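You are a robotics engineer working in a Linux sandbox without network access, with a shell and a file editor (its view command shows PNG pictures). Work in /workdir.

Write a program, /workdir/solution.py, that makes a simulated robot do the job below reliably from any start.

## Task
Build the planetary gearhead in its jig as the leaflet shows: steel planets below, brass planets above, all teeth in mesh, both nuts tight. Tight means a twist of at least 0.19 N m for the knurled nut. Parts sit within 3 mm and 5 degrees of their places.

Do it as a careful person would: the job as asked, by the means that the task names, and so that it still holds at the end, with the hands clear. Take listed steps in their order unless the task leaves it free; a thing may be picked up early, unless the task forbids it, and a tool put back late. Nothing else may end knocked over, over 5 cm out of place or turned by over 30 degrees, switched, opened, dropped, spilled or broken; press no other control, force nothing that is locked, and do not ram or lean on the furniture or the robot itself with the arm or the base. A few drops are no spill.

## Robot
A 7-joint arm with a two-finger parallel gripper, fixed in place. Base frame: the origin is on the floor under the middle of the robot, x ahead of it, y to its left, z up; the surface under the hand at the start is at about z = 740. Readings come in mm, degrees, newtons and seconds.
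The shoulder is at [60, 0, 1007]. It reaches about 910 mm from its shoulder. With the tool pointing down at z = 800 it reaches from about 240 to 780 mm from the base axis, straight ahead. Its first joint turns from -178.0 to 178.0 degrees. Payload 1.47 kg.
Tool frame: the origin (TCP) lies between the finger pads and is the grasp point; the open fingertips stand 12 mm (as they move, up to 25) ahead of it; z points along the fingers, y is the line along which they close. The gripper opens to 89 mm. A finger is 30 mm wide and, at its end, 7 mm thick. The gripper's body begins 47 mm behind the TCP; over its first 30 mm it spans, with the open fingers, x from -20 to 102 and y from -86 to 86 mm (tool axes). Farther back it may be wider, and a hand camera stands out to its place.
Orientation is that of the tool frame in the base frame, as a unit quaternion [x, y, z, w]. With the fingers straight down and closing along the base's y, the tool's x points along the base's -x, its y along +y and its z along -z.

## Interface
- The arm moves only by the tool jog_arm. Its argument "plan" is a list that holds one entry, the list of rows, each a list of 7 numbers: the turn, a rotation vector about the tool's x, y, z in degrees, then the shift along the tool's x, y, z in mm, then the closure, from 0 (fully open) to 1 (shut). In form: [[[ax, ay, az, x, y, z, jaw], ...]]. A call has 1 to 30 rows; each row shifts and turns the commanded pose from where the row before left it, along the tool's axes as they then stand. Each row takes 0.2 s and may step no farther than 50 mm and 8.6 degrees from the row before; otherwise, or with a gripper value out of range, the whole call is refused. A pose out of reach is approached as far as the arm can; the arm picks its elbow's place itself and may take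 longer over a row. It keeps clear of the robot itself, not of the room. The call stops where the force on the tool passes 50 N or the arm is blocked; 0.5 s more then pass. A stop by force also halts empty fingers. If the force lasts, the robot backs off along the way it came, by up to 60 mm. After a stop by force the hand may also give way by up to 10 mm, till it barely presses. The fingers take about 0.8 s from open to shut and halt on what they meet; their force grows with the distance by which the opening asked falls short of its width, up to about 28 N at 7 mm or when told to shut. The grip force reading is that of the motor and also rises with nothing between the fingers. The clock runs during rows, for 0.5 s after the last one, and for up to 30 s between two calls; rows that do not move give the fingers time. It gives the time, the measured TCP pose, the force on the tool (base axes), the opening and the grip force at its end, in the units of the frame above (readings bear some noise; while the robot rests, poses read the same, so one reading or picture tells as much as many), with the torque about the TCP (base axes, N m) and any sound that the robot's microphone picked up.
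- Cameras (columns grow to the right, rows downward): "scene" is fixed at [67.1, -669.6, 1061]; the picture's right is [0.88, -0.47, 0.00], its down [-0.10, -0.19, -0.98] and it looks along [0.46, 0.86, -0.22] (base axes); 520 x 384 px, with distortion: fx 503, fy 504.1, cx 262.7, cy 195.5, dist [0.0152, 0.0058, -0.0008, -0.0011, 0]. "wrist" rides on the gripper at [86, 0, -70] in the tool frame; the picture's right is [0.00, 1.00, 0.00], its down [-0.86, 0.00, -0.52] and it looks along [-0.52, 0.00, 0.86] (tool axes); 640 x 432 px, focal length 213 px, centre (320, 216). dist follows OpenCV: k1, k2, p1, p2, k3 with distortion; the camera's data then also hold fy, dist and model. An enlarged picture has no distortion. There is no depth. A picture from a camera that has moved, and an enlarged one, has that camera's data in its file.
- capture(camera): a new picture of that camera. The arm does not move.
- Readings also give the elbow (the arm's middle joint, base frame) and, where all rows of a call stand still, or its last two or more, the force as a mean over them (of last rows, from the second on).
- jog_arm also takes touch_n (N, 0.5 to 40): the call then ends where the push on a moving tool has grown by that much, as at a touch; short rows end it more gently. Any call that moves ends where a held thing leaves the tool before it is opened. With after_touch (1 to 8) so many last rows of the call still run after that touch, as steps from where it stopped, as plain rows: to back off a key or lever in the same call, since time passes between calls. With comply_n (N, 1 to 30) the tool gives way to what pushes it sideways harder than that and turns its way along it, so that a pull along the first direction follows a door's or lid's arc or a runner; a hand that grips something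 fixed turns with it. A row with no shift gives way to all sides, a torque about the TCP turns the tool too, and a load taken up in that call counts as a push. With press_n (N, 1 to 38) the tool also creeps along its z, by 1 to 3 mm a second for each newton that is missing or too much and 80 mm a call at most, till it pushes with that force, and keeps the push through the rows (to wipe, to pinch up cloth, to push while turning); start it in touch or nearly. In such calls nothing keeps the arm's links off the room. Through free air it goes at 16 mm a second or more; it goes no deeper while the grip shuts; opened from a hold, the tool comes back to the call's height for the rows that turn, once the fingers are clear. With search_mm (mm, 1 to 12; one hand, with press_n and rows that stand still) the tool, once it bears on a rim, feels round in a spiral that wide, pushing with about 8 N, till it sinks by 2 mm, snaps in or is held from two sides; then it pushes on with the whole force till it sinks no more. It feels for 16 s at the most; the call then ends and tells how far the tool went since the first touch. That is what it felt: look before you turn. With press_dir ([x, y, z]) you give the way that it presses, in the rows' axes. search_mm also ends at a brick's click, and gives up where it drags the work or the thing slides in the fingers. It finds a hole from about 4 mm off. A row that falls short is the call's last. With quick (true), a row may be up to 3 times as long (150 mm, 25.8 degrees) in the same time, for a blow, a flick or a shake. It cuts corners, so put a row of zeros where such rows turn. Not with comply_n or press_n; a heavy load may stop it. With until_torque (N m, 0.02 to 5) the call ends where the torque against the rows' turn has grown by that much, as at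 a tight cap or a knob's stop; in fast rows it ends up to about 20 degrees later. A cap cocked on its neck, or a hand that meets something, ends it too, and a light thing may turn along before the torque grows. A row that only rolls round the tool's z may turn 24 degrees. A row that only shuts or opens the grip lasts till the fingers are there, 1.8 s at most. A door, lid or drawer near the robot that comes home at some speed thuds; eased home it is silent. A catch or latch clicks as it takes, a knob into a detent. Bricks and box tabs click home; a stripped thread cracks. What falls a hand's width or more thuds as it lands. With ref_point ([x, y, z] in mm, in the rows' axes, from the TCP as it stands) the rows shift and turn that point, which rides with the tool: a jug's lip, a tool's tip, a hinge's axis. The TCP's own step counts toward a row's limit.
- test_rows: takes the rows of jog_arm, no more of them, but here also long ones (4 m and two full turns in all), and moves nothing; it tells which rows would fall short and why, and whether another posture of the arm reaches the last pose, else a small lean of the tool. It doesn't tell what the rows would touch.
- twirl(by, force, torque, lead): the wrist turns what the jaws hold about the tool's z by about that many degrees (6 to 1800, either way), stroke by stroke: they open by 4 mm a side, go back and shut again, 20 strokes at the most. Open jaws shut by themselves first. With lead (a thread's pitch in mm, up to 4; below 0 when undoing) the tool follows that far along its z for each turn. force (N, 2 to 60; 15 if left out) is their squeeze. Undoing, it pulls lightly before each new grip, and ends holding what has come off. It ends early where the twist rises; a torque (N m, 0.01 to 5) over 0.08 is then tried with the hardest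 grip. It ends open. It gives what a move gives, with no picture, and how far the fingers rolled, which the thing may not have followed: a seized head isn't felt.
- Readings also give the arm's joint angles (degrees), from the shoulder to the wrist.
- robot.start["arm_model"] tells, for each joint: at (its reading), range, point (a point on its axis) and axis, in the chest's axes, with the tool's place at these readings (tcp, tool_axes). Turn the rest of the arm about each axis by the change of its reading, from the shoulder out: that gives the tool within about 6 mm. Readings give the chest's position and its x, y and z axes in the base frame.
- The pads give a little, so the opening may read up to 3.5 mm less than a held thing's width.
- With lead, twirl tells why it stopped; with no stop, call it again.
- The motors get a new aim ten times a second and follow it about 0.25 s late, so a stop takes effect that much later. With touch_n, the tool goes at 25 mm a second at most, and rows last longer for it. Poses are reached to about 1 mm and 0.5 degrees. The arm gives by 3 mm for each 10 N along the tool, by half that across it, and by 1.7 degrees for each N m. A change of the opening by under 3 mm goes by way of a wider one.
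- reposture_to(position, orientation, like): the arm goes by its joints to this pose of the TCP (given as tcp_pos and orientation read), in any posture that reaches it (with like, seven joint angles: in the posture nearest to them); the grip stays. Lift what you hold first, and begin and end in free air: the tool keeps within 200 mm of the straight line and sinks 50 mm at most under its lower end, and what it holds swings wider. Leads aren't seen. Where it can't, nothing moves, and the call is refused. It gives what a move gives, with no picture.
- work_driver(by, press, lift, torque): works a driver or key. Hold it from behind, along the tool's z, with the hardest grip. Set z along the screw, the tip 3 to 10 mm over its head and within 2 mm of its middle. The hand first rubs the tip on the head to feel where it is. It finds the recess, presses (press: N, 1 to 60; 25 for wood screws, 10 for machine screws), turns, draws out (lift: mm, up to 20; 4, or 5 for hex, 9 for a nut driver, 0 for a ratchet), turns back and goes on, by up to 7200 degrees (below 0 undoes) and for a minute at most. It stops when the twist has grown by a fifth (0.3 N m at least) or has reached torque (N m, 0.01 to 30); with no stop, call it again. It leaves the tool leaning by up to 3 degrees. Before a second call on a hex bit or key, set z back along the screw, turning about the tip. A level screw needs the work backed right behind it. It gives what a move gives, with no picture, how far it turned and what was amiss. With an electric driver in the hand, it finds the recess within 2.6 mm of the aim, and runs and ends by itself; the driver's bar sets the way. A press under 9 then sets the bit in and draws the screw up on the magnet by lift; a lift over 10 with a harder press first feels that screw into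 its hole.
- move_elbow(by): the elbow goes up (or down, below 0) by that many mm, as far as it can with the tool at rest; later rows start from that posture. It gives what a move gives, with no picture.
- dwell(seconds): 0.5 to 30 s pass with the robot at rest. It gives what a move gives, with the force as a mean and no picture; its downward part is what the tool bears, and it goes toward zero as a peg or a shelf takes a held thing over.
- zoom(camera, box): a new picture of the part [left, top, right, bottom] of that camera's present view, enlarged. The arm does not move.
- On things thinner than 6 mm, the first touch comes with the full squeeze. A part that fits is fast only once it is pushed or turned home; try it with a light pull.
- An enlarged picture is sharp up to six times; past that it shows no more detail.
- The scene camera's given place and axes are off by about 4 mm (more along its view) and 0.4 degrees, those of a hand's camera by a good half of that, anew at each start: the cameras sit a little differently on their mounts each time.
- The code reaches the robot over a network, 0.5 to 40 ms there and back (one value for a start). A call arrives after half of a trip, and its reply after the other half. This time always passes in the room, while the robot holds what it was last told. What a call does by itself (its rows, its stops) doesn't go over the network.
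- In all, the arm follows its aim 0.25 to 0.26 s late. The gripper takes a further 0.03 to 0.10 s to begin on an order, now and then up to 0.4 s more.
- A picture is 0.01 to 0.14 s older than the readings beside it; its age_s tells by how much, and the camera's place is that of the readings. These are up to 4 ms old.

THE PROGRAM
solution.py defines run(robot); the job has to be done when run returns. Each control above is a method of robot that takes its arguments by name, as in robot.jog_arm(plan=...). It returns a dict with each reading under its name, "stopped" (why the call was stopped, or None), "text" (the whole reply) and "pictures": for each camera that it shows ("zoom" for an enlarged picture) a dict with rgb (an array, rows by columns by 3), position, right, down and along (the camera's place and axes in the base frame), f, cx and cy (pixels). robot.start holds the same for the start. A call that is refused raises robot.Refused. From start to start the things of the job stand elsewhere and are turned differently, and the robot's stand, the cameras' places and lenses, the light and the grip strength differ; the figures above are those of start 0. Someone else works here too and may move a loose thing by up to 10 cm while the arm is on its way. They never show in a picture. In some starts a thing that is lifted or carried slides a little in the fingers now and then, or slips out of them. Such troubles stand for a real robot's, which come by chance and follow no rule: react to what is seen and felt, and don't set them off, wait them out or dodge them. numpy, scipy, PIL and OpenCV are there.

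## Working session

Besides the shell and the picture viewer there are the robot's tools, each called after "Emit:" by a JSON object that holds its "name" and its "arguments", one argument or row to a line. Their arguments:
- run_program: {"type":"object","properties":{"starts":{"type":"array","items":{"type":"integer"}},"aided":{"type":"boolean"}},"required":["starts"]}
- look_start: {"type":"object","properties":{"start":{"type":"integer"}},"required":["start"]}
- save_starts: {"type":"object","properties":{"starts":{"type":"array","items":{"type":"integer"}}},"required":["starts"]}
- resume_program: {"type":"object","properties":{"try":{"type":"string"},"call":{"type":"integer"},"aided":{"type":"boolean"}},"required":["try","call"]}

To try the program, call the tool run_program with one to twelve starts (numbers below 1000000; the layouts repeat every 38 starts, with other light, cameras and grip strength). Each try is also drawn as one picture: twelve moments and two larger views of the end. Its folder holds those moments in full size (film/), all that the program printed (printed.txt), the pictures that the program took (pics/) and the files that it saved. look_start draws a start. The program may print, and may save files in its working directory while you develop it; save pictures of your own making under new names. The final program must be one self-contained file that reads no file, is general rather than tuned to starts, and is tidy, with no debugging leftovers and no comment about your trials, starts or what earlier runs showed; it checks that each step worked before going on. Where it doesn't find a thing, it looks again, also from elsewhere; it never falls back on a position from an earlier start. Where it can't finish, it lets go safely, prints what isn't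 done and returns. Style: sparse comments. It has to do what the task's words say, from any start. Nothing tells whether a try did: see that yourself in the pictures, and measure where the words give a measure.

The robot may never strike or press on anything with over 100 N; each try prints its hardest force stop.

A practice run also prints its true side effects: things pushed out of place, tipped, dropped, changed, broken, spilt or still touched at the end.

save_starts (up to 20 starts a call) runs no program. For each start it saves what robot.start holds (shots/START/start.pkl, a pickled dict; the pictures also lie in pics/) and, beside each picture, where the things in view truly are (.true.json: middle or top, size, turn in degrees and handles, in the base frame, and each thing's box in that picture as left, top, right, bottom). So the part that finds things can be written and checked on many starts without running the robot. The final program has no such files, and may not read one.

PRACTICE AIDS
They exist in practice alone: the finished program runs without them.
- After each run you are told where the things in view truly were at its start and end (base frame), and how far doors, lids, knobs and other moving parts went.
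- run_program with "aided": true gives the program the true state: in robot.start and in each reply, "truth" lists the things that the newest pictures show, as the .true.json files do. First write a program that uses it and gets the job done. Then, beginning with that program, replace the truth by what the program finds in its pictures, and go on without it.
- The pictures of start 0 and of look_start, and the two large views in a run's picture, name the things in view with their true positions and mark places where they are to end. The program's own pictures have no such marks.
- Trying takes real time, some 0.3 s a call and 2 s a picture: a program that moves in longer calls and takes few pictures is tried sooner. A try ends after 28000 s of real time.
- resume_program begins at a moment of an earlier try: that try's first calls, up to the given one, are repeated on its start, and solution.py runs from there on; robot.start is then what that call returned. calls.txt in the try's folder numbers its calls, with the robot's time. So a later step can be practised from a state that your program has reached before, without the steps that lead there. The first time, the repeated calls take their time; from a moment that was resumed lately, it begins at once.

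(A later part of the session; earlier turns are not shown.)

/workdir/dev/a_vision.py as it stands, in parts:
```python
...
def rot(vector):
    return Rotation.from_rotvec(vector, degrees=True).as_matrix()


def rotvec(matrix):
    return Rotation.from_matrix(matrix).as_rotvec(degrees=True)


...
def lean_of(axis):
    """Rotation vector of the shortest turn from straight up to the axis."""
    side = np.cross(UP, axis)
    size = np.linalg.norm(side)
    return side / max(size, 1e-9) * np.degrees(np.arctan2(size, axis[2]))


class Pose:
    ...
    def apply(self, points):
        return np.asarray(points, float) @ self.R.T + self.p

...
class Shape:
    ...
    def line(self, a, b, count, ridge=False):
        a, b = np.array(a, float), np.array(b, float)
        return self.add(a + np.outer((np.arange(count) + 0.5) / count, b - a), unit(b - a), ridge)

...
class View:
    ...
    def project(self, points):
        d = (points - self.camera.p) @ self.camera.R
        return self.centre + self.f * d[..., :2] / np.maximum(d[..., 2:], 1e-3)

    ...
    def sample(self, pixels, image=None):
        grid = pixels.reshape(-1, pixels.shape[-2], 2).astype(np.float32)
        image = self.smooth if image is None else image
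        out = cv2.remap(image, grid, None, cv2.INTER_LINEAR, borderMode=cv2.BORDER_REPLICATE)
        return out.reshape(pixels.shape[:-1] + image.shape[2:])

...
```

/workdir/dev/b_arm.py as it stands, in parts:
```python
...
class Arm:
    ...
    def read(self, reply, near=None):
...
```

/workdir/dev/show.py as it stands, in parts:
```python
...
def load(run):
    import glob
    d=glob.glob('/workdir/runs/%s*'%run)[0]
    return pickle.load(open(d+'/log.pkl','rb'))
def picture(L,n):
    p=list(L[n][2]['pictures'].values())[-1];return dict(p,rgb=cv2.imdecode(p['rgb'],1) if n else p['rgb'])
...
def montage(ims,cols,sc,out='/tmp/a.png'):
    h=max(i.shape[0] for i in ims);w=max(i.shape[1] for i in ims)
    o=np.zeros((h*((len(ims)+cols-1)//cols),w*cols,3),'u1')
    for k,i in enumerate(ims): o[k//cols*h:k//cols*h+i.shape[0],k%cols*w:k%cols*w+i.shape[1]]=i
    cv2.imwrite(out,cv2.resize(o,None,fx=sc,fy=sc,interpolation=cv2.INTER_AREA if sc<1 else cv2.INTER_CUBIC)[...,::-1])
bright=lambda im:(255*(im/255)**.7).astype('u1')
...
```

View /workdir/start0/pics/000_scene.png

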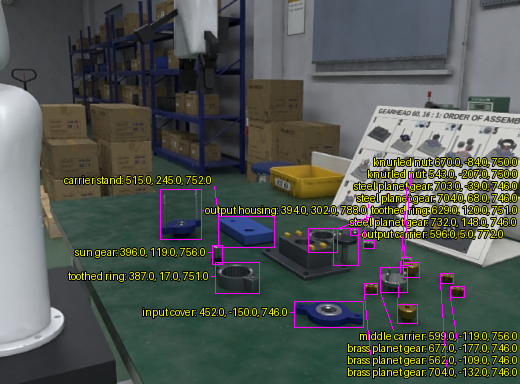

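View /workdir/start0/pics/000_wrist.png

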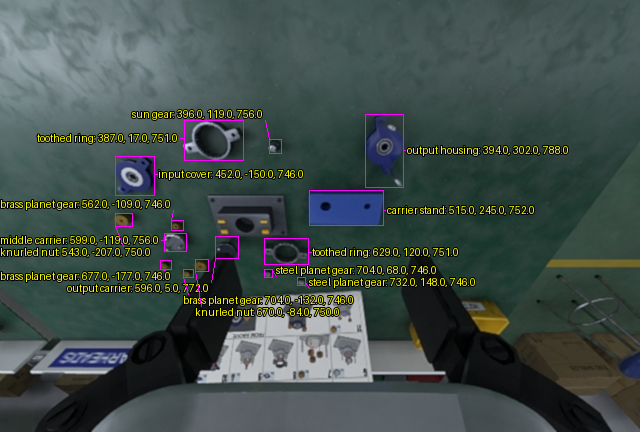

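```bash
cd /workdir && ls runs/009_start0 runs/009_start0/pics | head -60; cat runs/009_start0/printed.txt; ls shots/0 shots/0/pics; cat shots/0/pics/*wrist.true.json | head -c 3000
```

```text
runs/009_start0:
calls.txt
film
film.png
log.pkl
pics
printed.txt
solution.py

runs/009_start0/pics:
000_scene.json
000_scene.png
000_wrist.json
000_wrist.png
003_zoom.json
003_zoom.png
005_zoom.json
005_zoom.png
008_zoom.json
008_zoom.png
012_zoom.json
012_zoom.png
016_zoom.json
016_zoom.png
019_zoom.json
019_zoom.png
023_zoom.json
023_zoom.png
026_zoom.json
026_zoom.png
030_zoom.json
030_zoom.png
033_zoom.json
033_zoom.png
037_zoom.json
037_zoom.png
041_zoom.json
041_zoom.png
058_zoom.json
058_zoom.png
062_zoom.json
062_zoom.png
066_zoom.json
066_zoom.png
070_zoom.json
070_zoom.png
073_zoom.json
073_zoom.png
077_zoom.json
077_zoom.png
080_zoom.json
080_zoom.png
097_zoom.json
097_zoom.png
100_zoom.json
100_zoom.png
107_zoom.json
107_zoom.png
111_zoom.json
111_zoom.png
[3] gripper [449.7 100.5 949.4] 62.1 89.0
[5] gripper [449.7 100.6 949.5] 62.1 60.2
[7] gripper [449.7 100.6 949.5] 62.1 25.0
[32] jig [540.28  51.31 740.17] 90.09 [-0.98  0.77  0.27 -0.04 -0.02 -0.09] 28 0.13
[35] measure housing [394.74 302.99 740.17] [ 0.74  0.99 -0.  ] -162.96 0.0 0.6
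[48] gripped housing None [ 0.36 -0.89  1.  ] 60.1 [-0.76 -1.79  1.98] 27.8
[50] hand housing [ 0.19 -0.18  0.01] [-0.02  0.06  0.1 ] 0.43 free [ 0.19 -0.19  0.  ] [-0.17  0.05  0.06] 0.43 gap 60.1
[53] hand housing [0.16 1.3  0.2 ] [-0.21  0.17 -0.38] 0.48 free [-0.21  1.29  0.6 ] [-0.37 -0.19 -0.25] 0.49 gap 60.1
[56] above [-0.06  0.01  0.49] lean [-0.38  0.03  0.  ] 89.84
[59] insert housing stopped in row 9: the force on the tool changed by as much as was asked; the commanded pose now lies on the row's line, as far along as the tool got part at [-0.36 -0.26  0.29] [-0.03  0.06 -1.98]
[60] hand housing [-0.37  0.46  0.16] [-0.13 -0.06  0.07] 0.48 free [-0.72  0.47  0.54] [-0.12 -0.46  0.01] 0.49 gap 60.1
[61] released 68.5 [-0.19 -0.12 -0.75]
[66] measure housing [540.39  51.32 766.47] [ 1.87  0.5  -0.2 ] -90.33 0.0 0.61
[69] measure output [596.48   6.59 740.17] [0.48 1.59 0.  ] -39.83 0.0 0.46
[81] gripped output stopped in row 6: the force on the tool changed by as much as was asked; the commanded pose now lies on the row's line, as far along as the tool got [-0.68  0.21  0.32] 42.4 [-0.29  1.8  -0.06] 27.5
[83] hand output [-0.76 -0.69  0.  ] [-0.75  0.44 -0.11] 0.61 free [-0.75 -0.68 -0.01] [-0.85  0.46 -0.11] 0.61 gap 42.4
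[86] hand output [-0.26  0.36 -0.03] [-0.04 -0.14  0.18] 0.59 free [-0.18  0.35 -0.1 ] [-0.01 -0.11  0.17] 0.59 gap 42.4
[91] above [-0.76  0.78 -0.27] lean [-0.4   1.02  0.  ] 90.16
[94] insert output stopped in row 18: the force on the tool changed by as much as was asked; the commanded pose now lies on the row's line, as far along as the tool got part at [-0.4  -0.33  0.13] [-0.47  0.01  0.18]
[95] hand output [-0.97  0.11  0.02] [1.63 0.11 2.86] 0.42 free [-1.01  0.02  0.16] [2.09 0.68 3.01] 0.42 gap 42.4
[96] released 51.0 [ 0.07  0.03 -0.29]
[101] measure output [540.03  51.73 751.91] [0.03 0.74 2.31] -29.74 0.0 0.54
real 139 s
shots/0:
pics
start.pkl

shots/0/pics:
000_scene.json
000_scene.png
000_scene.true.json
000_wrist.json
000_wrist.png
000_wrist.true.json
{"time_s": 0.0, "things": [{"name": "output housing", "centre": [394.0, 302.0, 788.0], "size": [96.0, 60.0, 95.0], "yaw": -163.0, "tilt": 0, "foot_top_z": [740.0, 835.0], "box": [365, 114, 403, 187]}, {"name": "output carrier", "centre": [596.0, 5.0, 772.0], "size": [43.0, 43.0, 64.0], "yaw": -130.0, "tilt": 0, "foot_top_z": [740.0, 804.0], "box": [215, 236, 238, 258]}, {"name": "middle carrier", "centre": [599.0, -119.0, 756.0], "size": [43.0, 43.0, 32.0], "yaw": -18.0, "tilt": 0, "foot_top_z": [740.0, 772.0], "box": [164, 233, 186, 251]}, {"name": "sun gear", "centre": [396.0, 119.0, 756.0], "size": [19.0, 19.0, 33.0], "yaw": -110.0, "tilt": 0, "foot_top_z": [740.0, 773.0], "box": [269, 139, 281, 153]}, {"name": "steel planet gear", "centre": [732.0, 148.0, 746.0], "size": [19.0, 19.0, 12.0], "yaw": -15.0, "tilt": 0, "foot_top_z": [740.0, 752.0], "box": [297, 277, 305, 285]}, {"name": "steel planet gear", "centre": [704.0, 68.0, 746.0], "size": [19.0, 19.0, 12.0], "yaw": 79.0, "tilt": 0, "foot_top_z": [740.0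, 752.0], "box": [264, 269, 272, 277]}, {"name": "steel planet gear", "centre": [703.0, -39.0, 746.0], "size": [19.0, 19.0, 12.0], "yaw": 6.0, "tilt": 0, "foot_top_z": [740.0, 752.0]}, {"name": "toothed ring", "centre": [629.0, 120.0, 751.0], "size": [96.0, 60.0, 22.0], "yaw": 81.0, "tilt": 0, "foot_top_z": [740.0, 761.0], "box": [264, 238, 308, 264]}, {"name": "brass planet gear", "centre": [677.0, -177.0, 746.0], "size": [19.0, 19.0, 12.0], "yaw": -111.0, "tilt": 0, "foot_top_z": [740.0, 752.0], "box": [160, 260, 171, 269]}, {"name": "brass planet gear", "centre": [562.0, -109.0, 746.0], "size": [19.0, 19.0, 12.0], "yaw": 31.0, "tilt": 0, "foot_top_z": [740.0, 752.0], "box": [171, 220, 183, 230]}, {"name": "brass planet gear", "centre": [704.0, -132.0, 746.0], "size": [19.0, 19.0, 12.0], "yaw": -23.0, "tilt": 0, "foot_top_z": [740.0, 752.0], "box": [183, 269, 193, 277]}, {"name": "toothed ring", "centre": [387.0, 17.0, 751.0], "size": [96.0, 60.0, 22.0], "yaw": -75.0, "tilt": 0, "foot_top_z": [740.0, 761.0], "box": [184, 120, 243, 160]}, {"name": "input cover", "centre": [452.0, -150.0, 746.0], "size": [96.0, 60.0, 12.0], "yaw": -49.0, "tilt": 0, "foot_top_z": [740.0, 752.0], "box": [115, 156, 154, 195]}, {"name": "knurled nut", "centre": [543.0, -207.0, 750.0], "size": [25.0, 25.0, 20.0], "yaw": 134.0, "tilt": 0, "foot_top_z": [740.0, 760.0], "box": [115, 213, 132, 226]}, {"name": "knurled nut", "centre": [670.0, -84.0, 750.0], "size": [25.0, 25.0, 20.0], "yaw": 48.0, "tilt": 0, "foot_top_z": [740.0, 760.0], "box": [195, 259, 208, 271]}, {"name": "carrier stand", "centre": [515.0, 245.0, 752.0], "size": [140.0, 68.0, 24.0], "yaw": -90.0, "tilt": 0, "foot_top_z": [740.0, 764.0], "box": [309, 190, 383, 225]}]}
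```

```bash
cd /workdir && cat > /tmp/p.py <<'E'
import sys
exec(open('/workdir/dev/show.py').read().split("if __name__")[0])
np.set_printoptions(precision=2,suppress=True,linewidth=220)
L,F=load(sys.argv[1])
for n in range(int(sys.argv[2]),min(len(L),int(sys.argv[3])+1)):
    name,k,o=L[n]
    if isinstance(o,str): print(n,name,'REFUSED',o);continue
    if name=='zoom' or name=='capture': print(n,name);continue
    R=Rotation.from_quat(o['orientation']).as_matrix()
    s=''
    if name=='jog_arm':
        rows=np.array(k['plan'][0]);s='%d rows d=%s r=%s jaw %.2f %s'%(len(rows),R@rows[:,3:6].sum(0),R@rows[:,:3].sum(0),rows[-1,6],{a:b for a,b in k.items() if a!='plan'})
    else: s=str(k)
    q=Pose([0,0,0],R@np.diag([1,-1,-1.]))
    print(n,name[:4],s,'->t%.1f'%o['t'],np.array(o['tcp_pos']),'h%.1f'%q.yaw,lean_of(q.R[:,2])[:2],'F',np.array(o['force']),'gap',o['finger_gap'],(o['stopped'] or '')[:50])
E
cp /tmp/p.py dev/calls.py; python3 dev/calls.py 009 36 96; python3 -c "
exec(open('/workdir/dev/show.py').read().split('if __name__')[0])
L,F=load('009');print(L[59][2]['text']);print(L[60][2].keys(), L[59][2].keys())"
```

```text
36 jog_ 6 rows d=[ 75.14  24.47 -77.33] r=[ 0.04  0.47 -0.09] jaw 0.21 {} ->t44.7 [396.5 302.7 809.5] h17.1 [0.1  0.13] F [-0.3 -0.1 -0.4] gap 70.5 
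37 jog_ 1 rows d=[-1.76  0.28  3.5 ] r=[-0.1  -0.13 -0.09] jaw 0.21 {'comply_n': 30.0} ->t45.5 [394.2 303.3 813.1] h17.1 [0.21 0.15] F [-0.4  0.4  0.4] gap 70.5 
38 jog_ 1 rows d=[ 0.54 -0.32 -0.09] r=[-0.21 -0.15 -0.09] jaw 0.21 {'comply_n': 30.0} ->t46.2 [394.8 301.8 813. ] h16.7 [-0.08 -0.24] F [-0.1 -0.7 -1.1] gap 70.5 
39 jog_ 1 rows d=[-0.07  1.18 -0.  ] r=[0.08 0.25 0.36] jaw 0.21 {'comply_n': 30.0} ->t46.9 [394.7 303.4 813.1] h17.1 [-0.29  0.42] F [ 0.6  0.3 -0.5] gap 70.5 
40 jog_ 1 rows d=[ 0.04 -0.41 -0.1 ] r=[ 0.3  -0.42 -0.1 ] jaw 0.21 {'comply_n': 30.0} ->t47.6 [394.7 303.3 813. ] h17.2 [0.21 0.15] F [ 0.   0.3 -0.7] gap 70.5 
41 jog_ 1 rows d=[ 0.04 -0.31  0.01] r=[-0.21 -0.15 -0.21] jaw 0.21 {'comply_n': 30.0} ->t48.3 [395.  303.1 813. ] h17.2 [-0.06 -0.36] F [ 0.1  0.4 -0.5] gap 70.5 
42 jog_ 7 rows d=[ -0.55   0.03 -34.99] r=[ 0.06  0.36 -0.21] jaw 0.21 {'comply_n': 30.0, 'touch_n': 5} ->t50.2 [394.2 303.1 777.9] h16.7 [0.19 0.26] F [0.4 1.1 0.3] gap 70.5 
43 jog_ 1 rows d=[ 0.54 -0.11  0.11] r=[-0.19 -0.26  0.36] jaw 0.21 {'comply_n': 30.0} ->t50.9 [394.8 302.6 777.8] h17.2 [-0.08 -0.24] F [0.7 0.1 0.1] gap 70.5 
44 jog_ 1 rows d=[-0.06  0.39  0.21] r=[ 0.08  0.24 -0.21] jaw 0.21 {'comply_n': 30.0} ->t51.6 [395.2 302.3 777.9] h16.6 [0.1  0.13] F [ 0.5 -0.3 -0.7] gap 70.5 
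45 jog_ 1 rows d=[-0.47  0.68  0.1 ] r=[-0.1  -0.13  0.49] jaw 0.21 {'comply_n': 30.0} ->t52.4 [394.2 304.2 777.7] h17.4 [0. 0.] F [ 0.2 -0.3  1.1] gap 70.5 
46 jog_ 1 rows d=[ 0.53 -1.22  0.3 ] r=[ 0.    0.   -0.34] jaw 0.21 {'comply_n': 30.0} ->t53.1 [394.6 302.7 777.9] h16.8 [0. 0.] F [ 0.   0.  -0.3] gap 70.5 
47 jog_ 1 rows d=[0.14 0.29 0.1 ] r=[0.   0.   0.25] jaw 0.21 {'comply_n': 30.0} ->t53.8 [394.7 302.6 778.8] h17.2 [0. 0.] F [0.6 0.5 1. ] gap 70.5 
48 jog_ 2 rows d=[0. 0. 0.] r=[0. 0. 0.] jaw 1.00 {} ->t55.1 [395.1 302.1 779. ] h17.2 [-0.24  0.08] F [-1.9 -2.5  3.6] gap 60.1 
49 jog_ 3 rows d=[-0.03 -0.03 15.  ] r=[0. 0. 0.] jaw 1.00 {'comply_n': 30.0} ->t56.2 [395.2 302.4 793.9] h17.2 [-0.11 -0.02] F [ 0.2  0.3 -1.8] gap 60.1 
50 zoom
51 jog_ 15 rows d=[255.53 -90.86  33.68] r=[-0.28  0.13 73.15] jaw 1.00 {} ->t60.0 [541.5  50.3 829.8] h90.3 [-0.24 -0.24] F [ 0.1  0.3 -1.2] gap 60.1 
52 jog_ 1 rows d=[0. 0. 0.] r=[0. 0. 0.] jaw 1.00 {} ->t60.7 [541.8  50.  829. ] h90.2 [-0.24 -0.24] F [ 1.4  0.  -2.4] gap 60.1 
53 zoom
54 jog_ 1 rows d=[-1.65  1.08 -1.79] r=[-0.13  0.27 -0.14] jaw 1.00 {'comply_n': 30.0} ->t61.6 [539.7  51.1 827.2] h90.2 [-0.65 -0.  ] F [ 0.5 -0.8 -2. ] gap 60.1 
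55 jog_ 1 rows d=[ 0.46 -0.01  0.01] r=[ 0.27  0.03 -0.14] jaw 1.00 {'comply_n': 30.0} ->t62.3 [541.1  51.6 827.5] h90.2 [-0.24 -0.24] F [ 0.3  0.1 -1.9] gap 60.1 
56 jog_ 1 rows d=[-0.95 -0.5  -0.28] r=[-0.13  0.27 -0.14] jaw 1.00 {'comply_n': 30.0} ->t63.0 [540.1  51.1 827.7] h89.8 [-0.32  0.16] F [-0.5  0.  -1.9] gap 60.1 
57 zoom
58 jog_ 9 rows d=[ -0.04   0.   -26.49] r=[-0.05 -0.13  0.18] jaw 1.00 {'comply_n': 3, 'touch_n': 6} ->t65.4 [539.8  50.8 805.2] h89.9 [-0.32  0.32] F [ 0.6 -0.1 -1.7] gap 60.1 stopped in row 9: the force on the tool changed by
59 jog_ 3 rows d=[0. 0. 0.] r=[0. 0. 0.] jaw 1.00 {} ->t66.5 [540.   50.8 805.5] h89.8 [-0.32  0.32] F [ 0.3  0.6 -1.7] gap 60.1 
60 zoom
61 jog_ 2 rows d=[0. 0. 0.] r=[0. 0. 0.] jaw 0.24 {} ->t67.7 [540.   50.8 805.5] h89.8 [-0.32  0.16] F [ 0.3 -0.3  0.5] gap 68.5 
62 jog_ 3 rows d=[ 0. -0. 30.] r=[0. 0. 0.] jaw 0.24 {'comply_n': 30.0} ->t68.8 [540.5  50.3 835.6] h89.8 [-0.32  0.16] F [-0.3  0.6  0.7] gap 68.5 
63 zoom
64 jog_ 5 rows d=[ -2.08 -76.1   58.42] r=[ 0.32 -0.16  0.16] jaw 0.24 {} ->t70.4 [539.8 -25.9 895.1] h90.0 [ 0.24 -0.08] F [ 0.4  1.1 -0.7] gap 68.5 
65 jog_ 1 rows d=[0. 0. 0.] r=[0. 0. 0.] jaw 0.24 {} ->t71.1 [539.7 -25.4 894.9] h90.0 [ 0.24 -0.08] F [ 0.6  0.9 -0.1] gap 68.5 
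66 zoom
67 jog_ 4 rows d=[ 36.98 -49.57  -2.62] r=[ -0.27   0.08 -10.  ] jaw 0.24 {} ->t72.7 [582.4 -70.3 891.1] h80.1 [-0.15  0.18] F [-0.5 -0.2  0.6] gap 68.5 
68 jog_ 1 rows d=[0. 0. 0.] r=[0. 0. 0.] jaw 0.24 {} ->t73.4 [582.6 -70.4 891.6] h80.1 [-0.15  0.18] F [-1.   0.1 -0.6] gap 68.5 
69 zoom
70 jog_ 5 rows d=[ 13.81  76.9  -46.9 ] r=[ 0.15 -0.18  0.07] jaw 0.41 {} ->t75.6 [594.3   8.  843.9] h80.1 [-0.15  0.18] F [0.4 0.3 0.4] gap 52.1 
71 jog_ 1 rows d=[ 2.17 -1.42  0.88] r=[ 0.15 -0.18  0.07] jaw 0.41 {'comply_n': 30.0} ->t76.3 [596.2   5.8 845.8] h80.0 [ 0.31 -0.19] F [0.2 0.5 0.2] gap 52.1 
72 jog_ 1 rows d=[ 0.27  0.79 -1.03] r=[-0.31  0.19  0.14] jaw 0.41 {'comply_n': 30.0} ->t77.0 [597.    6.8 844.5] h80.2 [-0.15  0.18] F [-0.3  0.   0. ] gap 52.1 
73 jog_ 1 rows d=[-0.52 -0.21  0.28] r=[ 0.15 -0.18 -0.02] jaw 0.41 {'comply_n': 30.0} ->t77.7 [595.7   6.5 845.1] h80.2 [-0.15  0.18] F [-0.7  1.1  0.2] gap 52.1 
74 jog_ 1 rows d=[ 0.78  0.09 -0.31] r=[ 0.15 -0.18 -0.02] jaw 0.41 {'comply_n': 30.0} ->t78.4 [596.7   6.5 845. ] h80.2 [-0.03 -0.32] F [0.4 0.2 0.2] gap 52.1 
75 jog_ 8 rows d=[ -0.23   0.09 -35.22] r=[ 0.03  0.32 -0.02] jaw 0.41 {'comply_n': 30.0, 'touch_n': 5} ->t80.0 [597.1   7.  827.9] h80.2 [-0.01 -0.16] F [-0.3  0.4  0.4] gap 52.1 stopped in row 6: the force on the tool changed by
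76 jog_ 4 rows d=[ -0.6   -0.46 -18.12] r=[ 0.01  0.16 -0.02] jaw 0.41 {'comply_n': 30.0} ->t81.3 [597.7   7.1 810.2] h80.2 [-0.18 -0.15] F [0.7 0.6 0.7] gap 52.1 
77 jog_ 1 rows d=[-1.22 -0.5  -0.41] r=[ 0.18  0.15 -0.02] jaw 0.41 {'comply_n': 30.0} ->t82.0 [595.8   6.3 809.9] h80.0 [0.12 0.4 ] F [-0.2  0.1 -0.1] gap 52.1 
78 jog_ 1 rows d=[ 0.68  0.3  -0.11] r=[-0.11 -0.4   0.14] jaw 0.41 {'comply_n': 30.0} ->t82.7 [596.8   5.8 810. ] h80.4 [ 0.3  -0.35] F [0.9 0.4 0.6] gap 52.1 
79 jog_ 1 rows d=[-0.31  0.79 -0.23] r=[-0.29  0.35 -0.27] jaw 0.41 {'comply_n': 30.0} ->t83.5 [596.6   7.1 809.5] h79.9 [-0.16  0.01] F [ 1.  -0.9 -1.6] gap 52.1 
80 jog_ 1 rows d=[-0.11 -0.51  0.28] r=[ 0.16 -0.01  0.3 ] jaw 0.41 {'comply_n': 30.0} ->t84.2 [596.1   6.7 809.2] h80.3 [-0.24  0.1 ] F [0.1 1.  0. ] gap 52.1 
81 jog_ 2 rows d=[0. 0. 0.] r=[0. 0. 0.] jaw 1.00 {} ->t85.5 [595.8   6.8 810.1] h80.0 [-0.06  0.25] F [-1.5  3.2  1.8] gap 42.4 
82 jog_ 3 rows d=[-0.  0. 15.] r=[0. 0. 0.] jaw 1.00 {'comply_n': 30.0} ->t86.6 [596.5   6.2 825.1] h80.0 [-0.06  0.25] F [ 1.1  1.2 -0.4] gap 42.4 
83 zoom
84 jog_ 9 rows d=[-59.92  39.22  44.57] r=[-0.39  0.78  9.98] jaw 1.00 {} ->t89.0 [541.6  52.3 867.2] h90.2 [-0.57  0.89] F [ 0.9 -0.2 -1.4] gap 42.4 
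85 jog_ 1 rows d=[0. 0. 0.] r=[0. 0. 0.] jaw 1.00 {} ->t89.8 [541.1  52.1 867. ] h90.2 [-0.57  0.89] F [ 0.7  0.5 -1.8] gap 42.4 
86 zoom
87 jog_ 1 rows d=[-0.84  0.42  2.37] r=[0.17 0.13 0.01] jaw 1.00 {'comply_n': 30.0} ->t90.6 [539.9  52.6 869.8] h90.2 [-0.57  0.89] F [-0.7  0.1 -1.1] gap 42.4 
88 jog_ 1 rows d=[ 0.36 -0.08 -0.43] r=[0.17 0.13 0.01] jaw 1.00 {'comply_n': 30.0} ->t91.3 [541.   52.2 869.2] h90.2 [-0.57  0.89] F [ 0.1  0.3 -1.9] gap 42.4 
89 jog_ 1 rows d=[-0.74  0.32  0.17] r=[0.17 0.13 0.01] jaw 1.00 {'comply_n': 30.0} ->t92.0 [540.2  52.8 868.7] h90.6 [0.08 1.05] F [ 0.6  0.1 -2.2] gap 42.4 
90 jog_ 1 rows d=[ 0.05 -0.27  0.67] r=[-0.49 -0.04 -0.47] jaw 1.00 {'comply_n': 30.0} ->t92.8 [540.6  52.6 869.6] h90.1 [-0.57  0.89] F [-0.2  0.3 -1.5] gap 42.4 
91 jog_ 1 rows d=[-0.34 -0.08 -0.23] r=[0.17 0.13 0.09] jaw 1.00 {'comply_n': 30.0} ->t93.5 [539.5  53.3 869.1] h90.2 [-0.33  1.46] F [ 0.1 -0.6 -1.7] gap 42.4 
92 zoom
93 jog_ 18 rows d=[  0.79  -0.82 -53.73] r=[-0.08 -0.44  0.02] jaw 1.00 {'comply_n': 3, 'touch_n': 6} ->t97.8 [540.1  52.2 819.5] h90.0 [-0.41  1.22] F [-0.3 -0.2  1.4] gap 42.4 stopped in row 18: the force on the tool changed b
94 jog_ 3 rows d=[0. 0. 0.] r=[0. 0. 0.] jaw 1.00 {} ->t98.9 [540.1  52.2 819.5] h90.0 [-0.41  1.22] F [-0.5 -0.1  0. ] gap 42.4 
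95 zoom
96 jog_ 2 rows d=[0. 0. 0.] r=[0. 0. 0.] jaw 0.43 {} ->t100.2 [540.1  52.2 819.5] h90.0 [-0.41  1.22] F [ 0.7 -0.2 -0.1] gap 51.0 
t: 66.5
tcp_pos: [540.0, 50.8, 805.5]
orientation: [0.708, 0.706, -0.004, 0.0]
force: [0.3, 0.6, -1.7]
mean force: [-0.03, 0.06, -1.98]
moment: [0.01, 0.04, 0.03]
finger_gap: 60.1
gripper_force: 27.6
joint angles: [3.8, 16.7, 2.4, 124.9, -1.5, 38.8, -82.6]
elbow: [193.7, 12.1, 1273.4]
joints allow a turn about the tool's z of: [300.0, -100.0]
chest position: [-0.0, -0.1, 1007.0]
chest axes: [[1.0, 0.0, 0.0], [0.0, 1.0, 0.0], [0.0, 0.0, 1.0]]
dict_keys(['stopped', 'text', '2.22 times; it has an f, cx and cy of its own', 'truth', 'pictures']) dict_keys(['stopped', 'text', 't', 'tcp_pos', 'orientation', 'force', 'mean force', 'moment', 'finger_gap', 'gripper_force', 'joint angles', 'elbow', "joints allow a turn about the tool's z of", 'chest position', 'chest axes', 'truth', 'pictures'])
```

```bash
cd /workdir && python3 dev/show.py 009 3 0.8 4-8
```

```text
2
```

```bash
cd /workdir && cat > /tmp/g.py <<'E'
exec(open('/workdir/dev/show.py').read().split("if __name__")[0])
L,F=load('009')
ims=[]
for n in (3,5,7):
    p=picture(L,n);im=bright(bright(p['rgb']));v=View(p,np.zeros(6));o=L[n-1][2]
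    T=Pose(o['tcp_pos'],Rotation.from_quat(o['orientation']).as_matrix())
    # rectify to the tool's y-z plane
    ys,zs=np.meshgrid(np.arange(-100,100,.25),np.arange(-110,40,.25))
    P=T.apply(np.stack([0*ys,ys,zs],-1))
    r=v.sample(v.project(P),im.astype('f4')).astype('u1')
    for y in range(-100,100,10): cv2.line(r,((y+100)*4,0),((y+100)*4,600 if y%50==0 else 12),(255,255,0),1)
    for z in range(-110,40,10):
        cv2.line(r,(0,(z+110)*4),(800 if z%50==0 else 12,(z+110)*4),(255,255,0),1);cv2.putText(r,str(z),(14,(z+110)*4+4),0,.4,(255,255,0),1)
    ims.append(r);print(o['finger_gap'],p['right'],p['position'])
montage(ims,2,1)
E
python3 /tmp/g.py
```

```text
89.0 [ 0.8834 -0.4687  0.    ] [  67.1 -669.6 1061. ]
60.2 [ 0.8834 -0.4687  0.    ] [  67.1 -669.6 1061. ]
25.0 [ 0.8834 -0.4687  0.    ] [  67.1 -669.6 1061. ]
```

View /tmp/a.png

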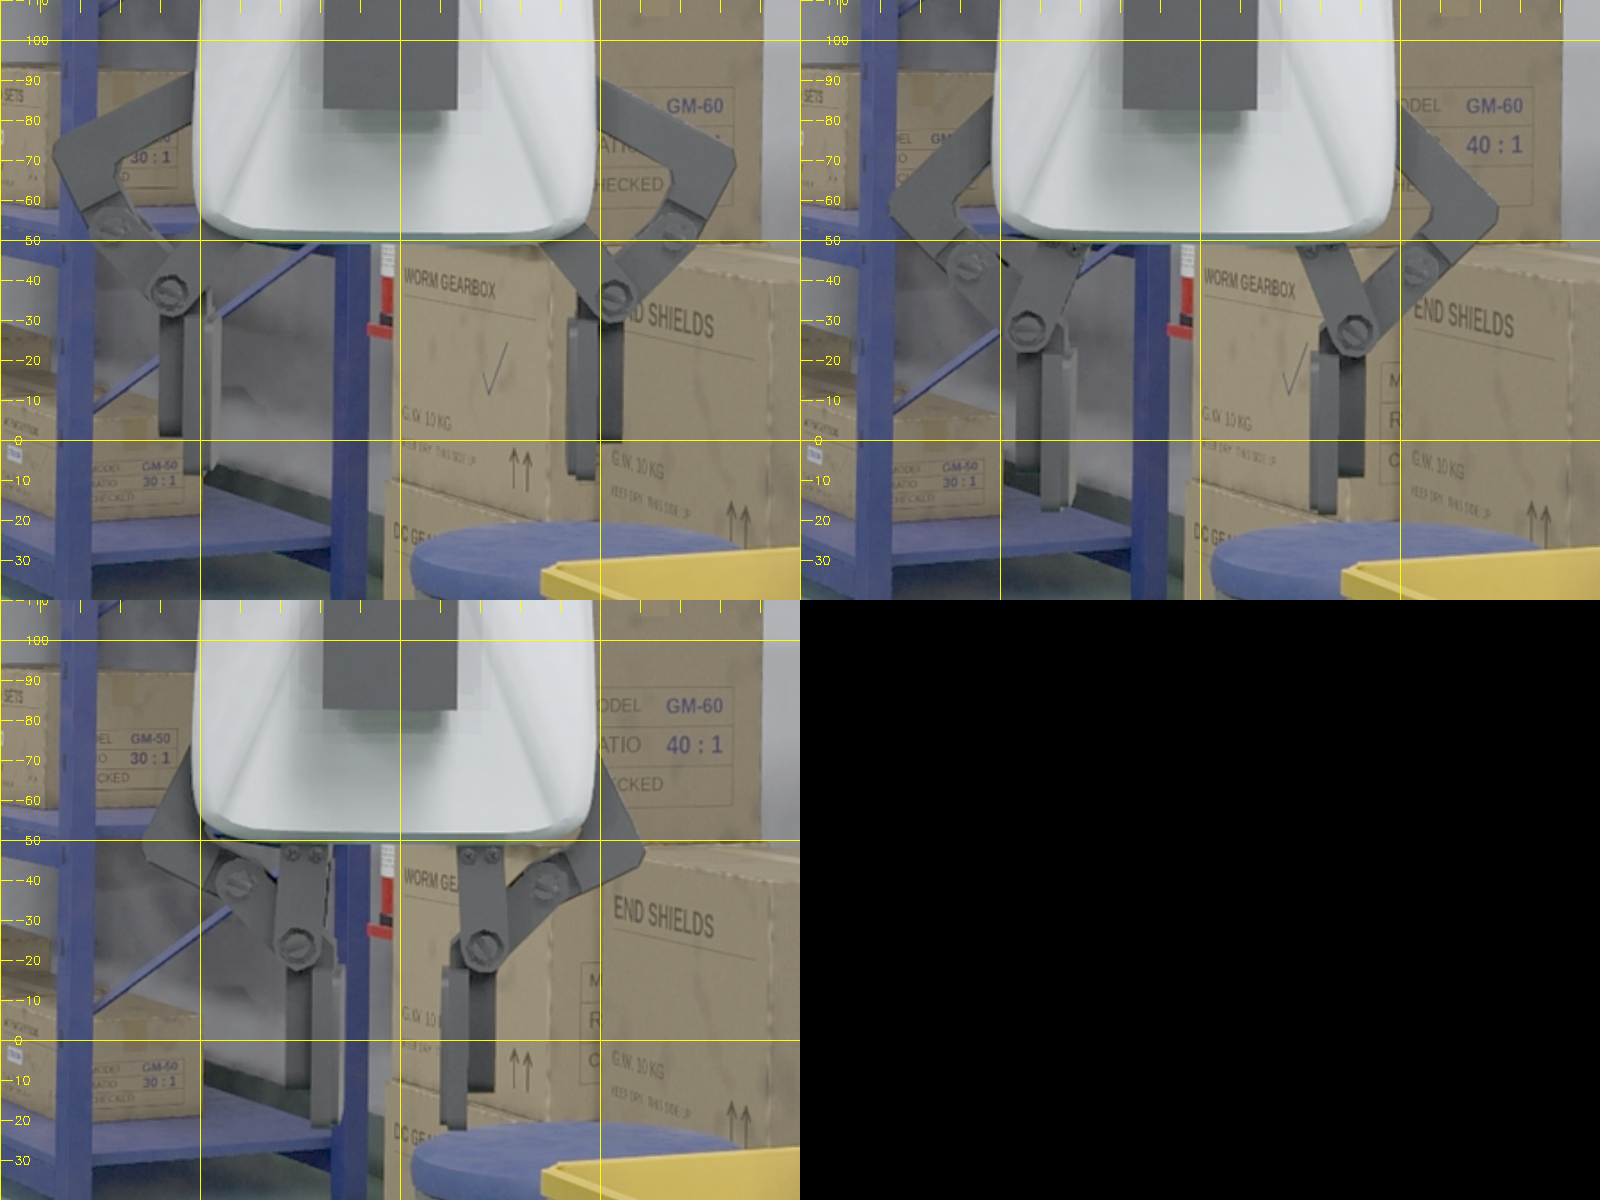

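```bash
cd /workdir && cat > /tmp/d.py <<'E'
import sys
exec(open('/workdir/dev/show.py').read().split("if __name__")[0])
np.set_printoptions(precision=2,suppress=True,linewidth=220)
L,F=load(sys.argv[1]);C=None
for n in range(1,len(L)):
    name,k,o=L[n]
    if name in('zoom','capture') or isinstance(o,str): continue
    M=Pose(o['tcp_pos'],Rotation.from_quat(o['orientation']).as_matrix())
    if name=='reposture_to': C=Pose(k['position'],Rotation.from_quat(k['orientation']).as_matrix())
    elif name=='jog_arm':
        for r in k['plan'][0]: C=C*Pose(r[3:6],rot(r[:3]))
    print(n,name[:4],len(k.get('plan',[[]])[0]),[a for a in k if a!='plan'],M.p-C.p,rotvec(M.R@C.R.T),(o['stopped'] or '')[:30])
    if o['stopped']: C=M
E
python3 /tmp/d.py 009
```

```text
1 repo 0 ['position', 'orientation', 'like'] [-0.3  0.4 -0.4] [ 0.16 -0.04  0.1 ] 
2 jog_ 2 [] [-0.3  0.5 -0.6] [ 0.06 -0.1   0.1 ] 
4 jog_ 2 [] [-0.3  0.6 -0.5] [ 0.16 -0.04  0.1 ] 
6 jog_ 2 [] [-0.3  0.6 -0.5] [ 0.16 -0.04  0.1 ] 
8 jog_ 2 [] [-0.3  0.6 -0.5] [ 0.16 -0.04  0.1 ] 
9 jog_ 7 [] [-0.8  -2.23  2.29] [-0.01 -0.04 -0.22] 
10 jog_ 1 [] [-0.8  -1.83  2.59] [-0.09 -0.12 -0.22] 
12 jog_ 5 [] [ 1.95 -1.07  1.16] [-0.07 -0.17  0.35] 
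13 jog_ 1 [] [ 1.35 -1.37  0.16] [-0.1  -0.17  0.19] 
15 jog_ 13 [] [-0.37 -0.08  0.54] [-0.16 -0.02 -0.24] 
16 jog_ 1 [] [ 0.03 -0.28 -0.26] [-0.11  0.09 -0.35] 
18 jog_ 18 [] [ 0.4   1.32 -0.47] [-0.01 -0.06  0.07] 
19 jog_ 1 [] [ 0.4   1.12 -0.37] [-0.02 -0.04  0.18] 
21 jog_ 14 [] [ 1.22 -0.74  1.36] [-0.01 -0.13 -0.07] 
22 jog_ 1 [] [ 0.92 -0.54  1.16] [-0.01 -0.13 -0.07] 
24 jog_ 12 [] [ 1.23 -0.61  0.58] [-0.09 -0.05  0.09] 
25 jog_ 1 [] [ 0.73 -0.91  0.18] [-0.09 -0.05  0.09] 
27 jog_ 10 [] [-0.   -1.48  0.32] [ 0.06 -0.11  0.12] 
28 jog_ 1 [] [ 0.2  -1.48  0.62] [ 0.06 -0.11  0.12] 
30 jog_ 11 [] [ 0.06  0.21 -0.56] [-0.04  0.17 -0.03] 
31 jog_ 1 [] [ 0.16  0.31 -0.06] [-0.04  0.17 -0.03] 
33 jog_ 18 [] [-1.29  0.48  0.13] [-0.09 -0.3   0.22] 
34 jog_ 1 [] [-1.69 -0.62  0.33] [-0.09 -0.3   0.11] 
36 jog_ 6 [] [ 0.42 -0.89 -2.82] [ 0.01 -0.17  0.2 ] 
37 jog_ 1 ['comply_n'] [-0.13 -0.58 -2.73] [ 0.22 -0.02  0.29] 
38 jog_ 1 ['comply_n'] [-0.06 -1.76 -2.73] [ 0.14 -0.26 -0.07] 
39 jog_ 1 ['comply_n'] [-0.1  -1.35 -2.63] [-0.16  0.16  0.02] 
40 jog_ 1 ['comply_n'] [-0.14 -1.03 -2.64] [0.05 0.3  0.23] 
41 jog_ 1 ['comply_n'] [ 0.12 -0.92 -2.64] [-0.01 -0.05  0.44] 
42 jog_ 7 ['comply_n', 'touch_n'] [-0.38 -0.81 -2.74] [0.18 0.21 0.08] 
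43 jog_ 1 ['comply_n'] [-0.32 -1.2  -2.95] [ 0.1  -0.04  0.28] 
44 jog_ 1 ['comply_n'] [ 0.14 -1.88 -3.05] [ 0.2   0.09 -0.21] 
45 jog_ 1 ['comply_n'] [-0.39 -0.67 -3.35] [0.2  0.09 0.13] 
46 jog_ 1 ['comply_n'] [-0.53 -0.95 -3.46] [ 0.2   0.09 -0.12] 
47 jog_ 1 ['comply_n'] [-0.57 -1.34 -2.66] [0.2  0.09 0.09] 
48 jog_ 2 [] [-0.17 -1.84 -2.46] [-0.05  0.17  0.09] 
49 jog_ 3 ['comply_n'] [-0.02 -1.53 -2.56] [0.08 0.08 0.09] 
51 jog_ 15 [] [ 0.5  -2.27 -0.34] [0.04 0.02 0.02] 
52 jog_ 1 [] [ 0.8  -2.57 -1.14] [ 0.04  0.02 -0.15] 
54 jog_ 1 ['comply_n'] [ 0.34 -2.56 -1.15] [-0.23 -0.01 -0.  ] 
55 jog_ 1 ['comply_n'] [ 1.28 -2.05 -0.86] [-0.09 -0.28  0.14] 
56 jog_ 1 ['comply_n'] [ 1.23 -2.04 -0.37] [-0.04 -0.15 -0.04] 
58 jog_ 9 ['comply_n', 'touch_n'] [ 0.94 -2.35  3.62] [ 0.01  0.15 -0.14] stopped in row 9: the force on
59 jog_ 3 [] [0.2 0.  0.3] [-0.    0.   -0.08] 
61 jog_ 2 [] [0.2 0.  0.3] [-0.   -0.16 -0.08] 
62 jog_ 3 ['comply_n'] [ 0.62 -0.5   0.4 ] [-0.   -0.16 -0.08] 
64 jog_ 5 [] [ 1.62 -1.22  0.83] [ 0.24 -0.24 -0.08] 
65 jog_ 1 [] [ 1.52 -0.72  0.63] [ 0.24 -0.24 -0.08] 
67 jog_ 4 [] [ 1.07 -1.22 -0.45] [ 0.1  -0.07  0.01] 
68 jog_ 1 [] [ 1.27 -1.32  0.05] [ 0.1  -0.07  0.01] 
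70 jog_ 5 [] [-0.88  0.17 -0.68] [-0.05  0.11 -0.06] 
71 jog_ 1 ['comply_n'] [-1.16 -0.63  0.34] [ 0.26 -0.08 -0.2 ] 
72 jog_ 1 ['comply_n'] [-0.64 -0.42  0.06] [ 0.11  0.09 -0.18] 
73 jog_ 1 ['comply_n'] [-1.42 -0.51  0.38] [-0.04  0.27 -0.16] 
74 jog_ 1 ['comply_n'] [-1.2 -0.6  0.6] [-0.07 -0.05 -0.15] 
75 jog_ 8 ['comply_n', 'touch_n'] [-0.55 -0.24 18.72] [-0.08 -0.21 -0.13] stopped in row 6: the force on
76 jog_ 4 ['comply_n'] [1.22 0.51 0.42] [-0.18 -0.15  0.02] 
77 jog_ 1 ['comply_n'] [0.54 0.21 0.54] [-0.06  0.25 -0.13] 
78 jog_ 1 ['comply_n'] [ 0.86 -0.58  0.76] [ 0.23 -0.1   0.14] 
79 jog_ 1 ['comply_n'] [ 0.98 -0.08  0.48] [ 0.07 -0.09 -0.16] 
80 jog_ 1 ['comply_n'] [ 0.59  0.03 -0.1 ] [-0.16  0.01  0.02] 
81 jog_ 2 [] [0.29 0.13 0.8 ] [ 0.01  0.16 -0.31] 
82 jog_ 3 ['comply_n'] [ 1.04 -0.47  0.8 ] [ 0.01  0.16 -0.31] 
84 jog_ 9 [] [ 2.4  -0.19 -1.21] [-0.01  0.07 -0.14] 
85 jog_ 1 [] [ 1.9  -0.39 -1.41] [-0.01  0.07 -0.14] 
87 jog_ 1 ['comply_n'] [ 1.55 -0.31 -0.98] [-0.17 -0.06 -0.16] 
88 jog_ 1 ['comply_n'] [ 2.29 -0.64 -1.14] [-0.34 -0.19 -0.17] 
89 jog_ 1 ['comply_n'] [ 2.23 -0.36 -1.81] [ 0.15 -0.15  0.3 ] 
90 jog_ 1 ['comply_n'] [ 2.57 -0.29 -1.58] [-0.02 -0.28  0.21] 
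91 jog_ 1 ['comply_n'] [ 1.82  0.49 -1.84] [0.06 0.16 0.19] 
93 jog_ 18 ['comply_n', 'touch_n'] [1.52 0.22 2.29] [0.05 0.35 0.02] stopped in row 18: the force o
94 jog_ 3 [] [0. 0. 0.] [0. 0. 0.] 
96 jog_ 2 [] [0. 0. 0.] [0. 0. 0.] 
97 jog_ 3 ['comply_n'] [-0.2 -0.3 -0.4] [ 0.08 -0.08 -0.  ] 
99 jog_ 5 [] [ 0.53 -1.56  2.49] [-0.08 -0.08  0.16] 
100 jog_ 1 [] [ 0.63 -1.16  2.39] [-0.08 -0.08  0.16] 
```

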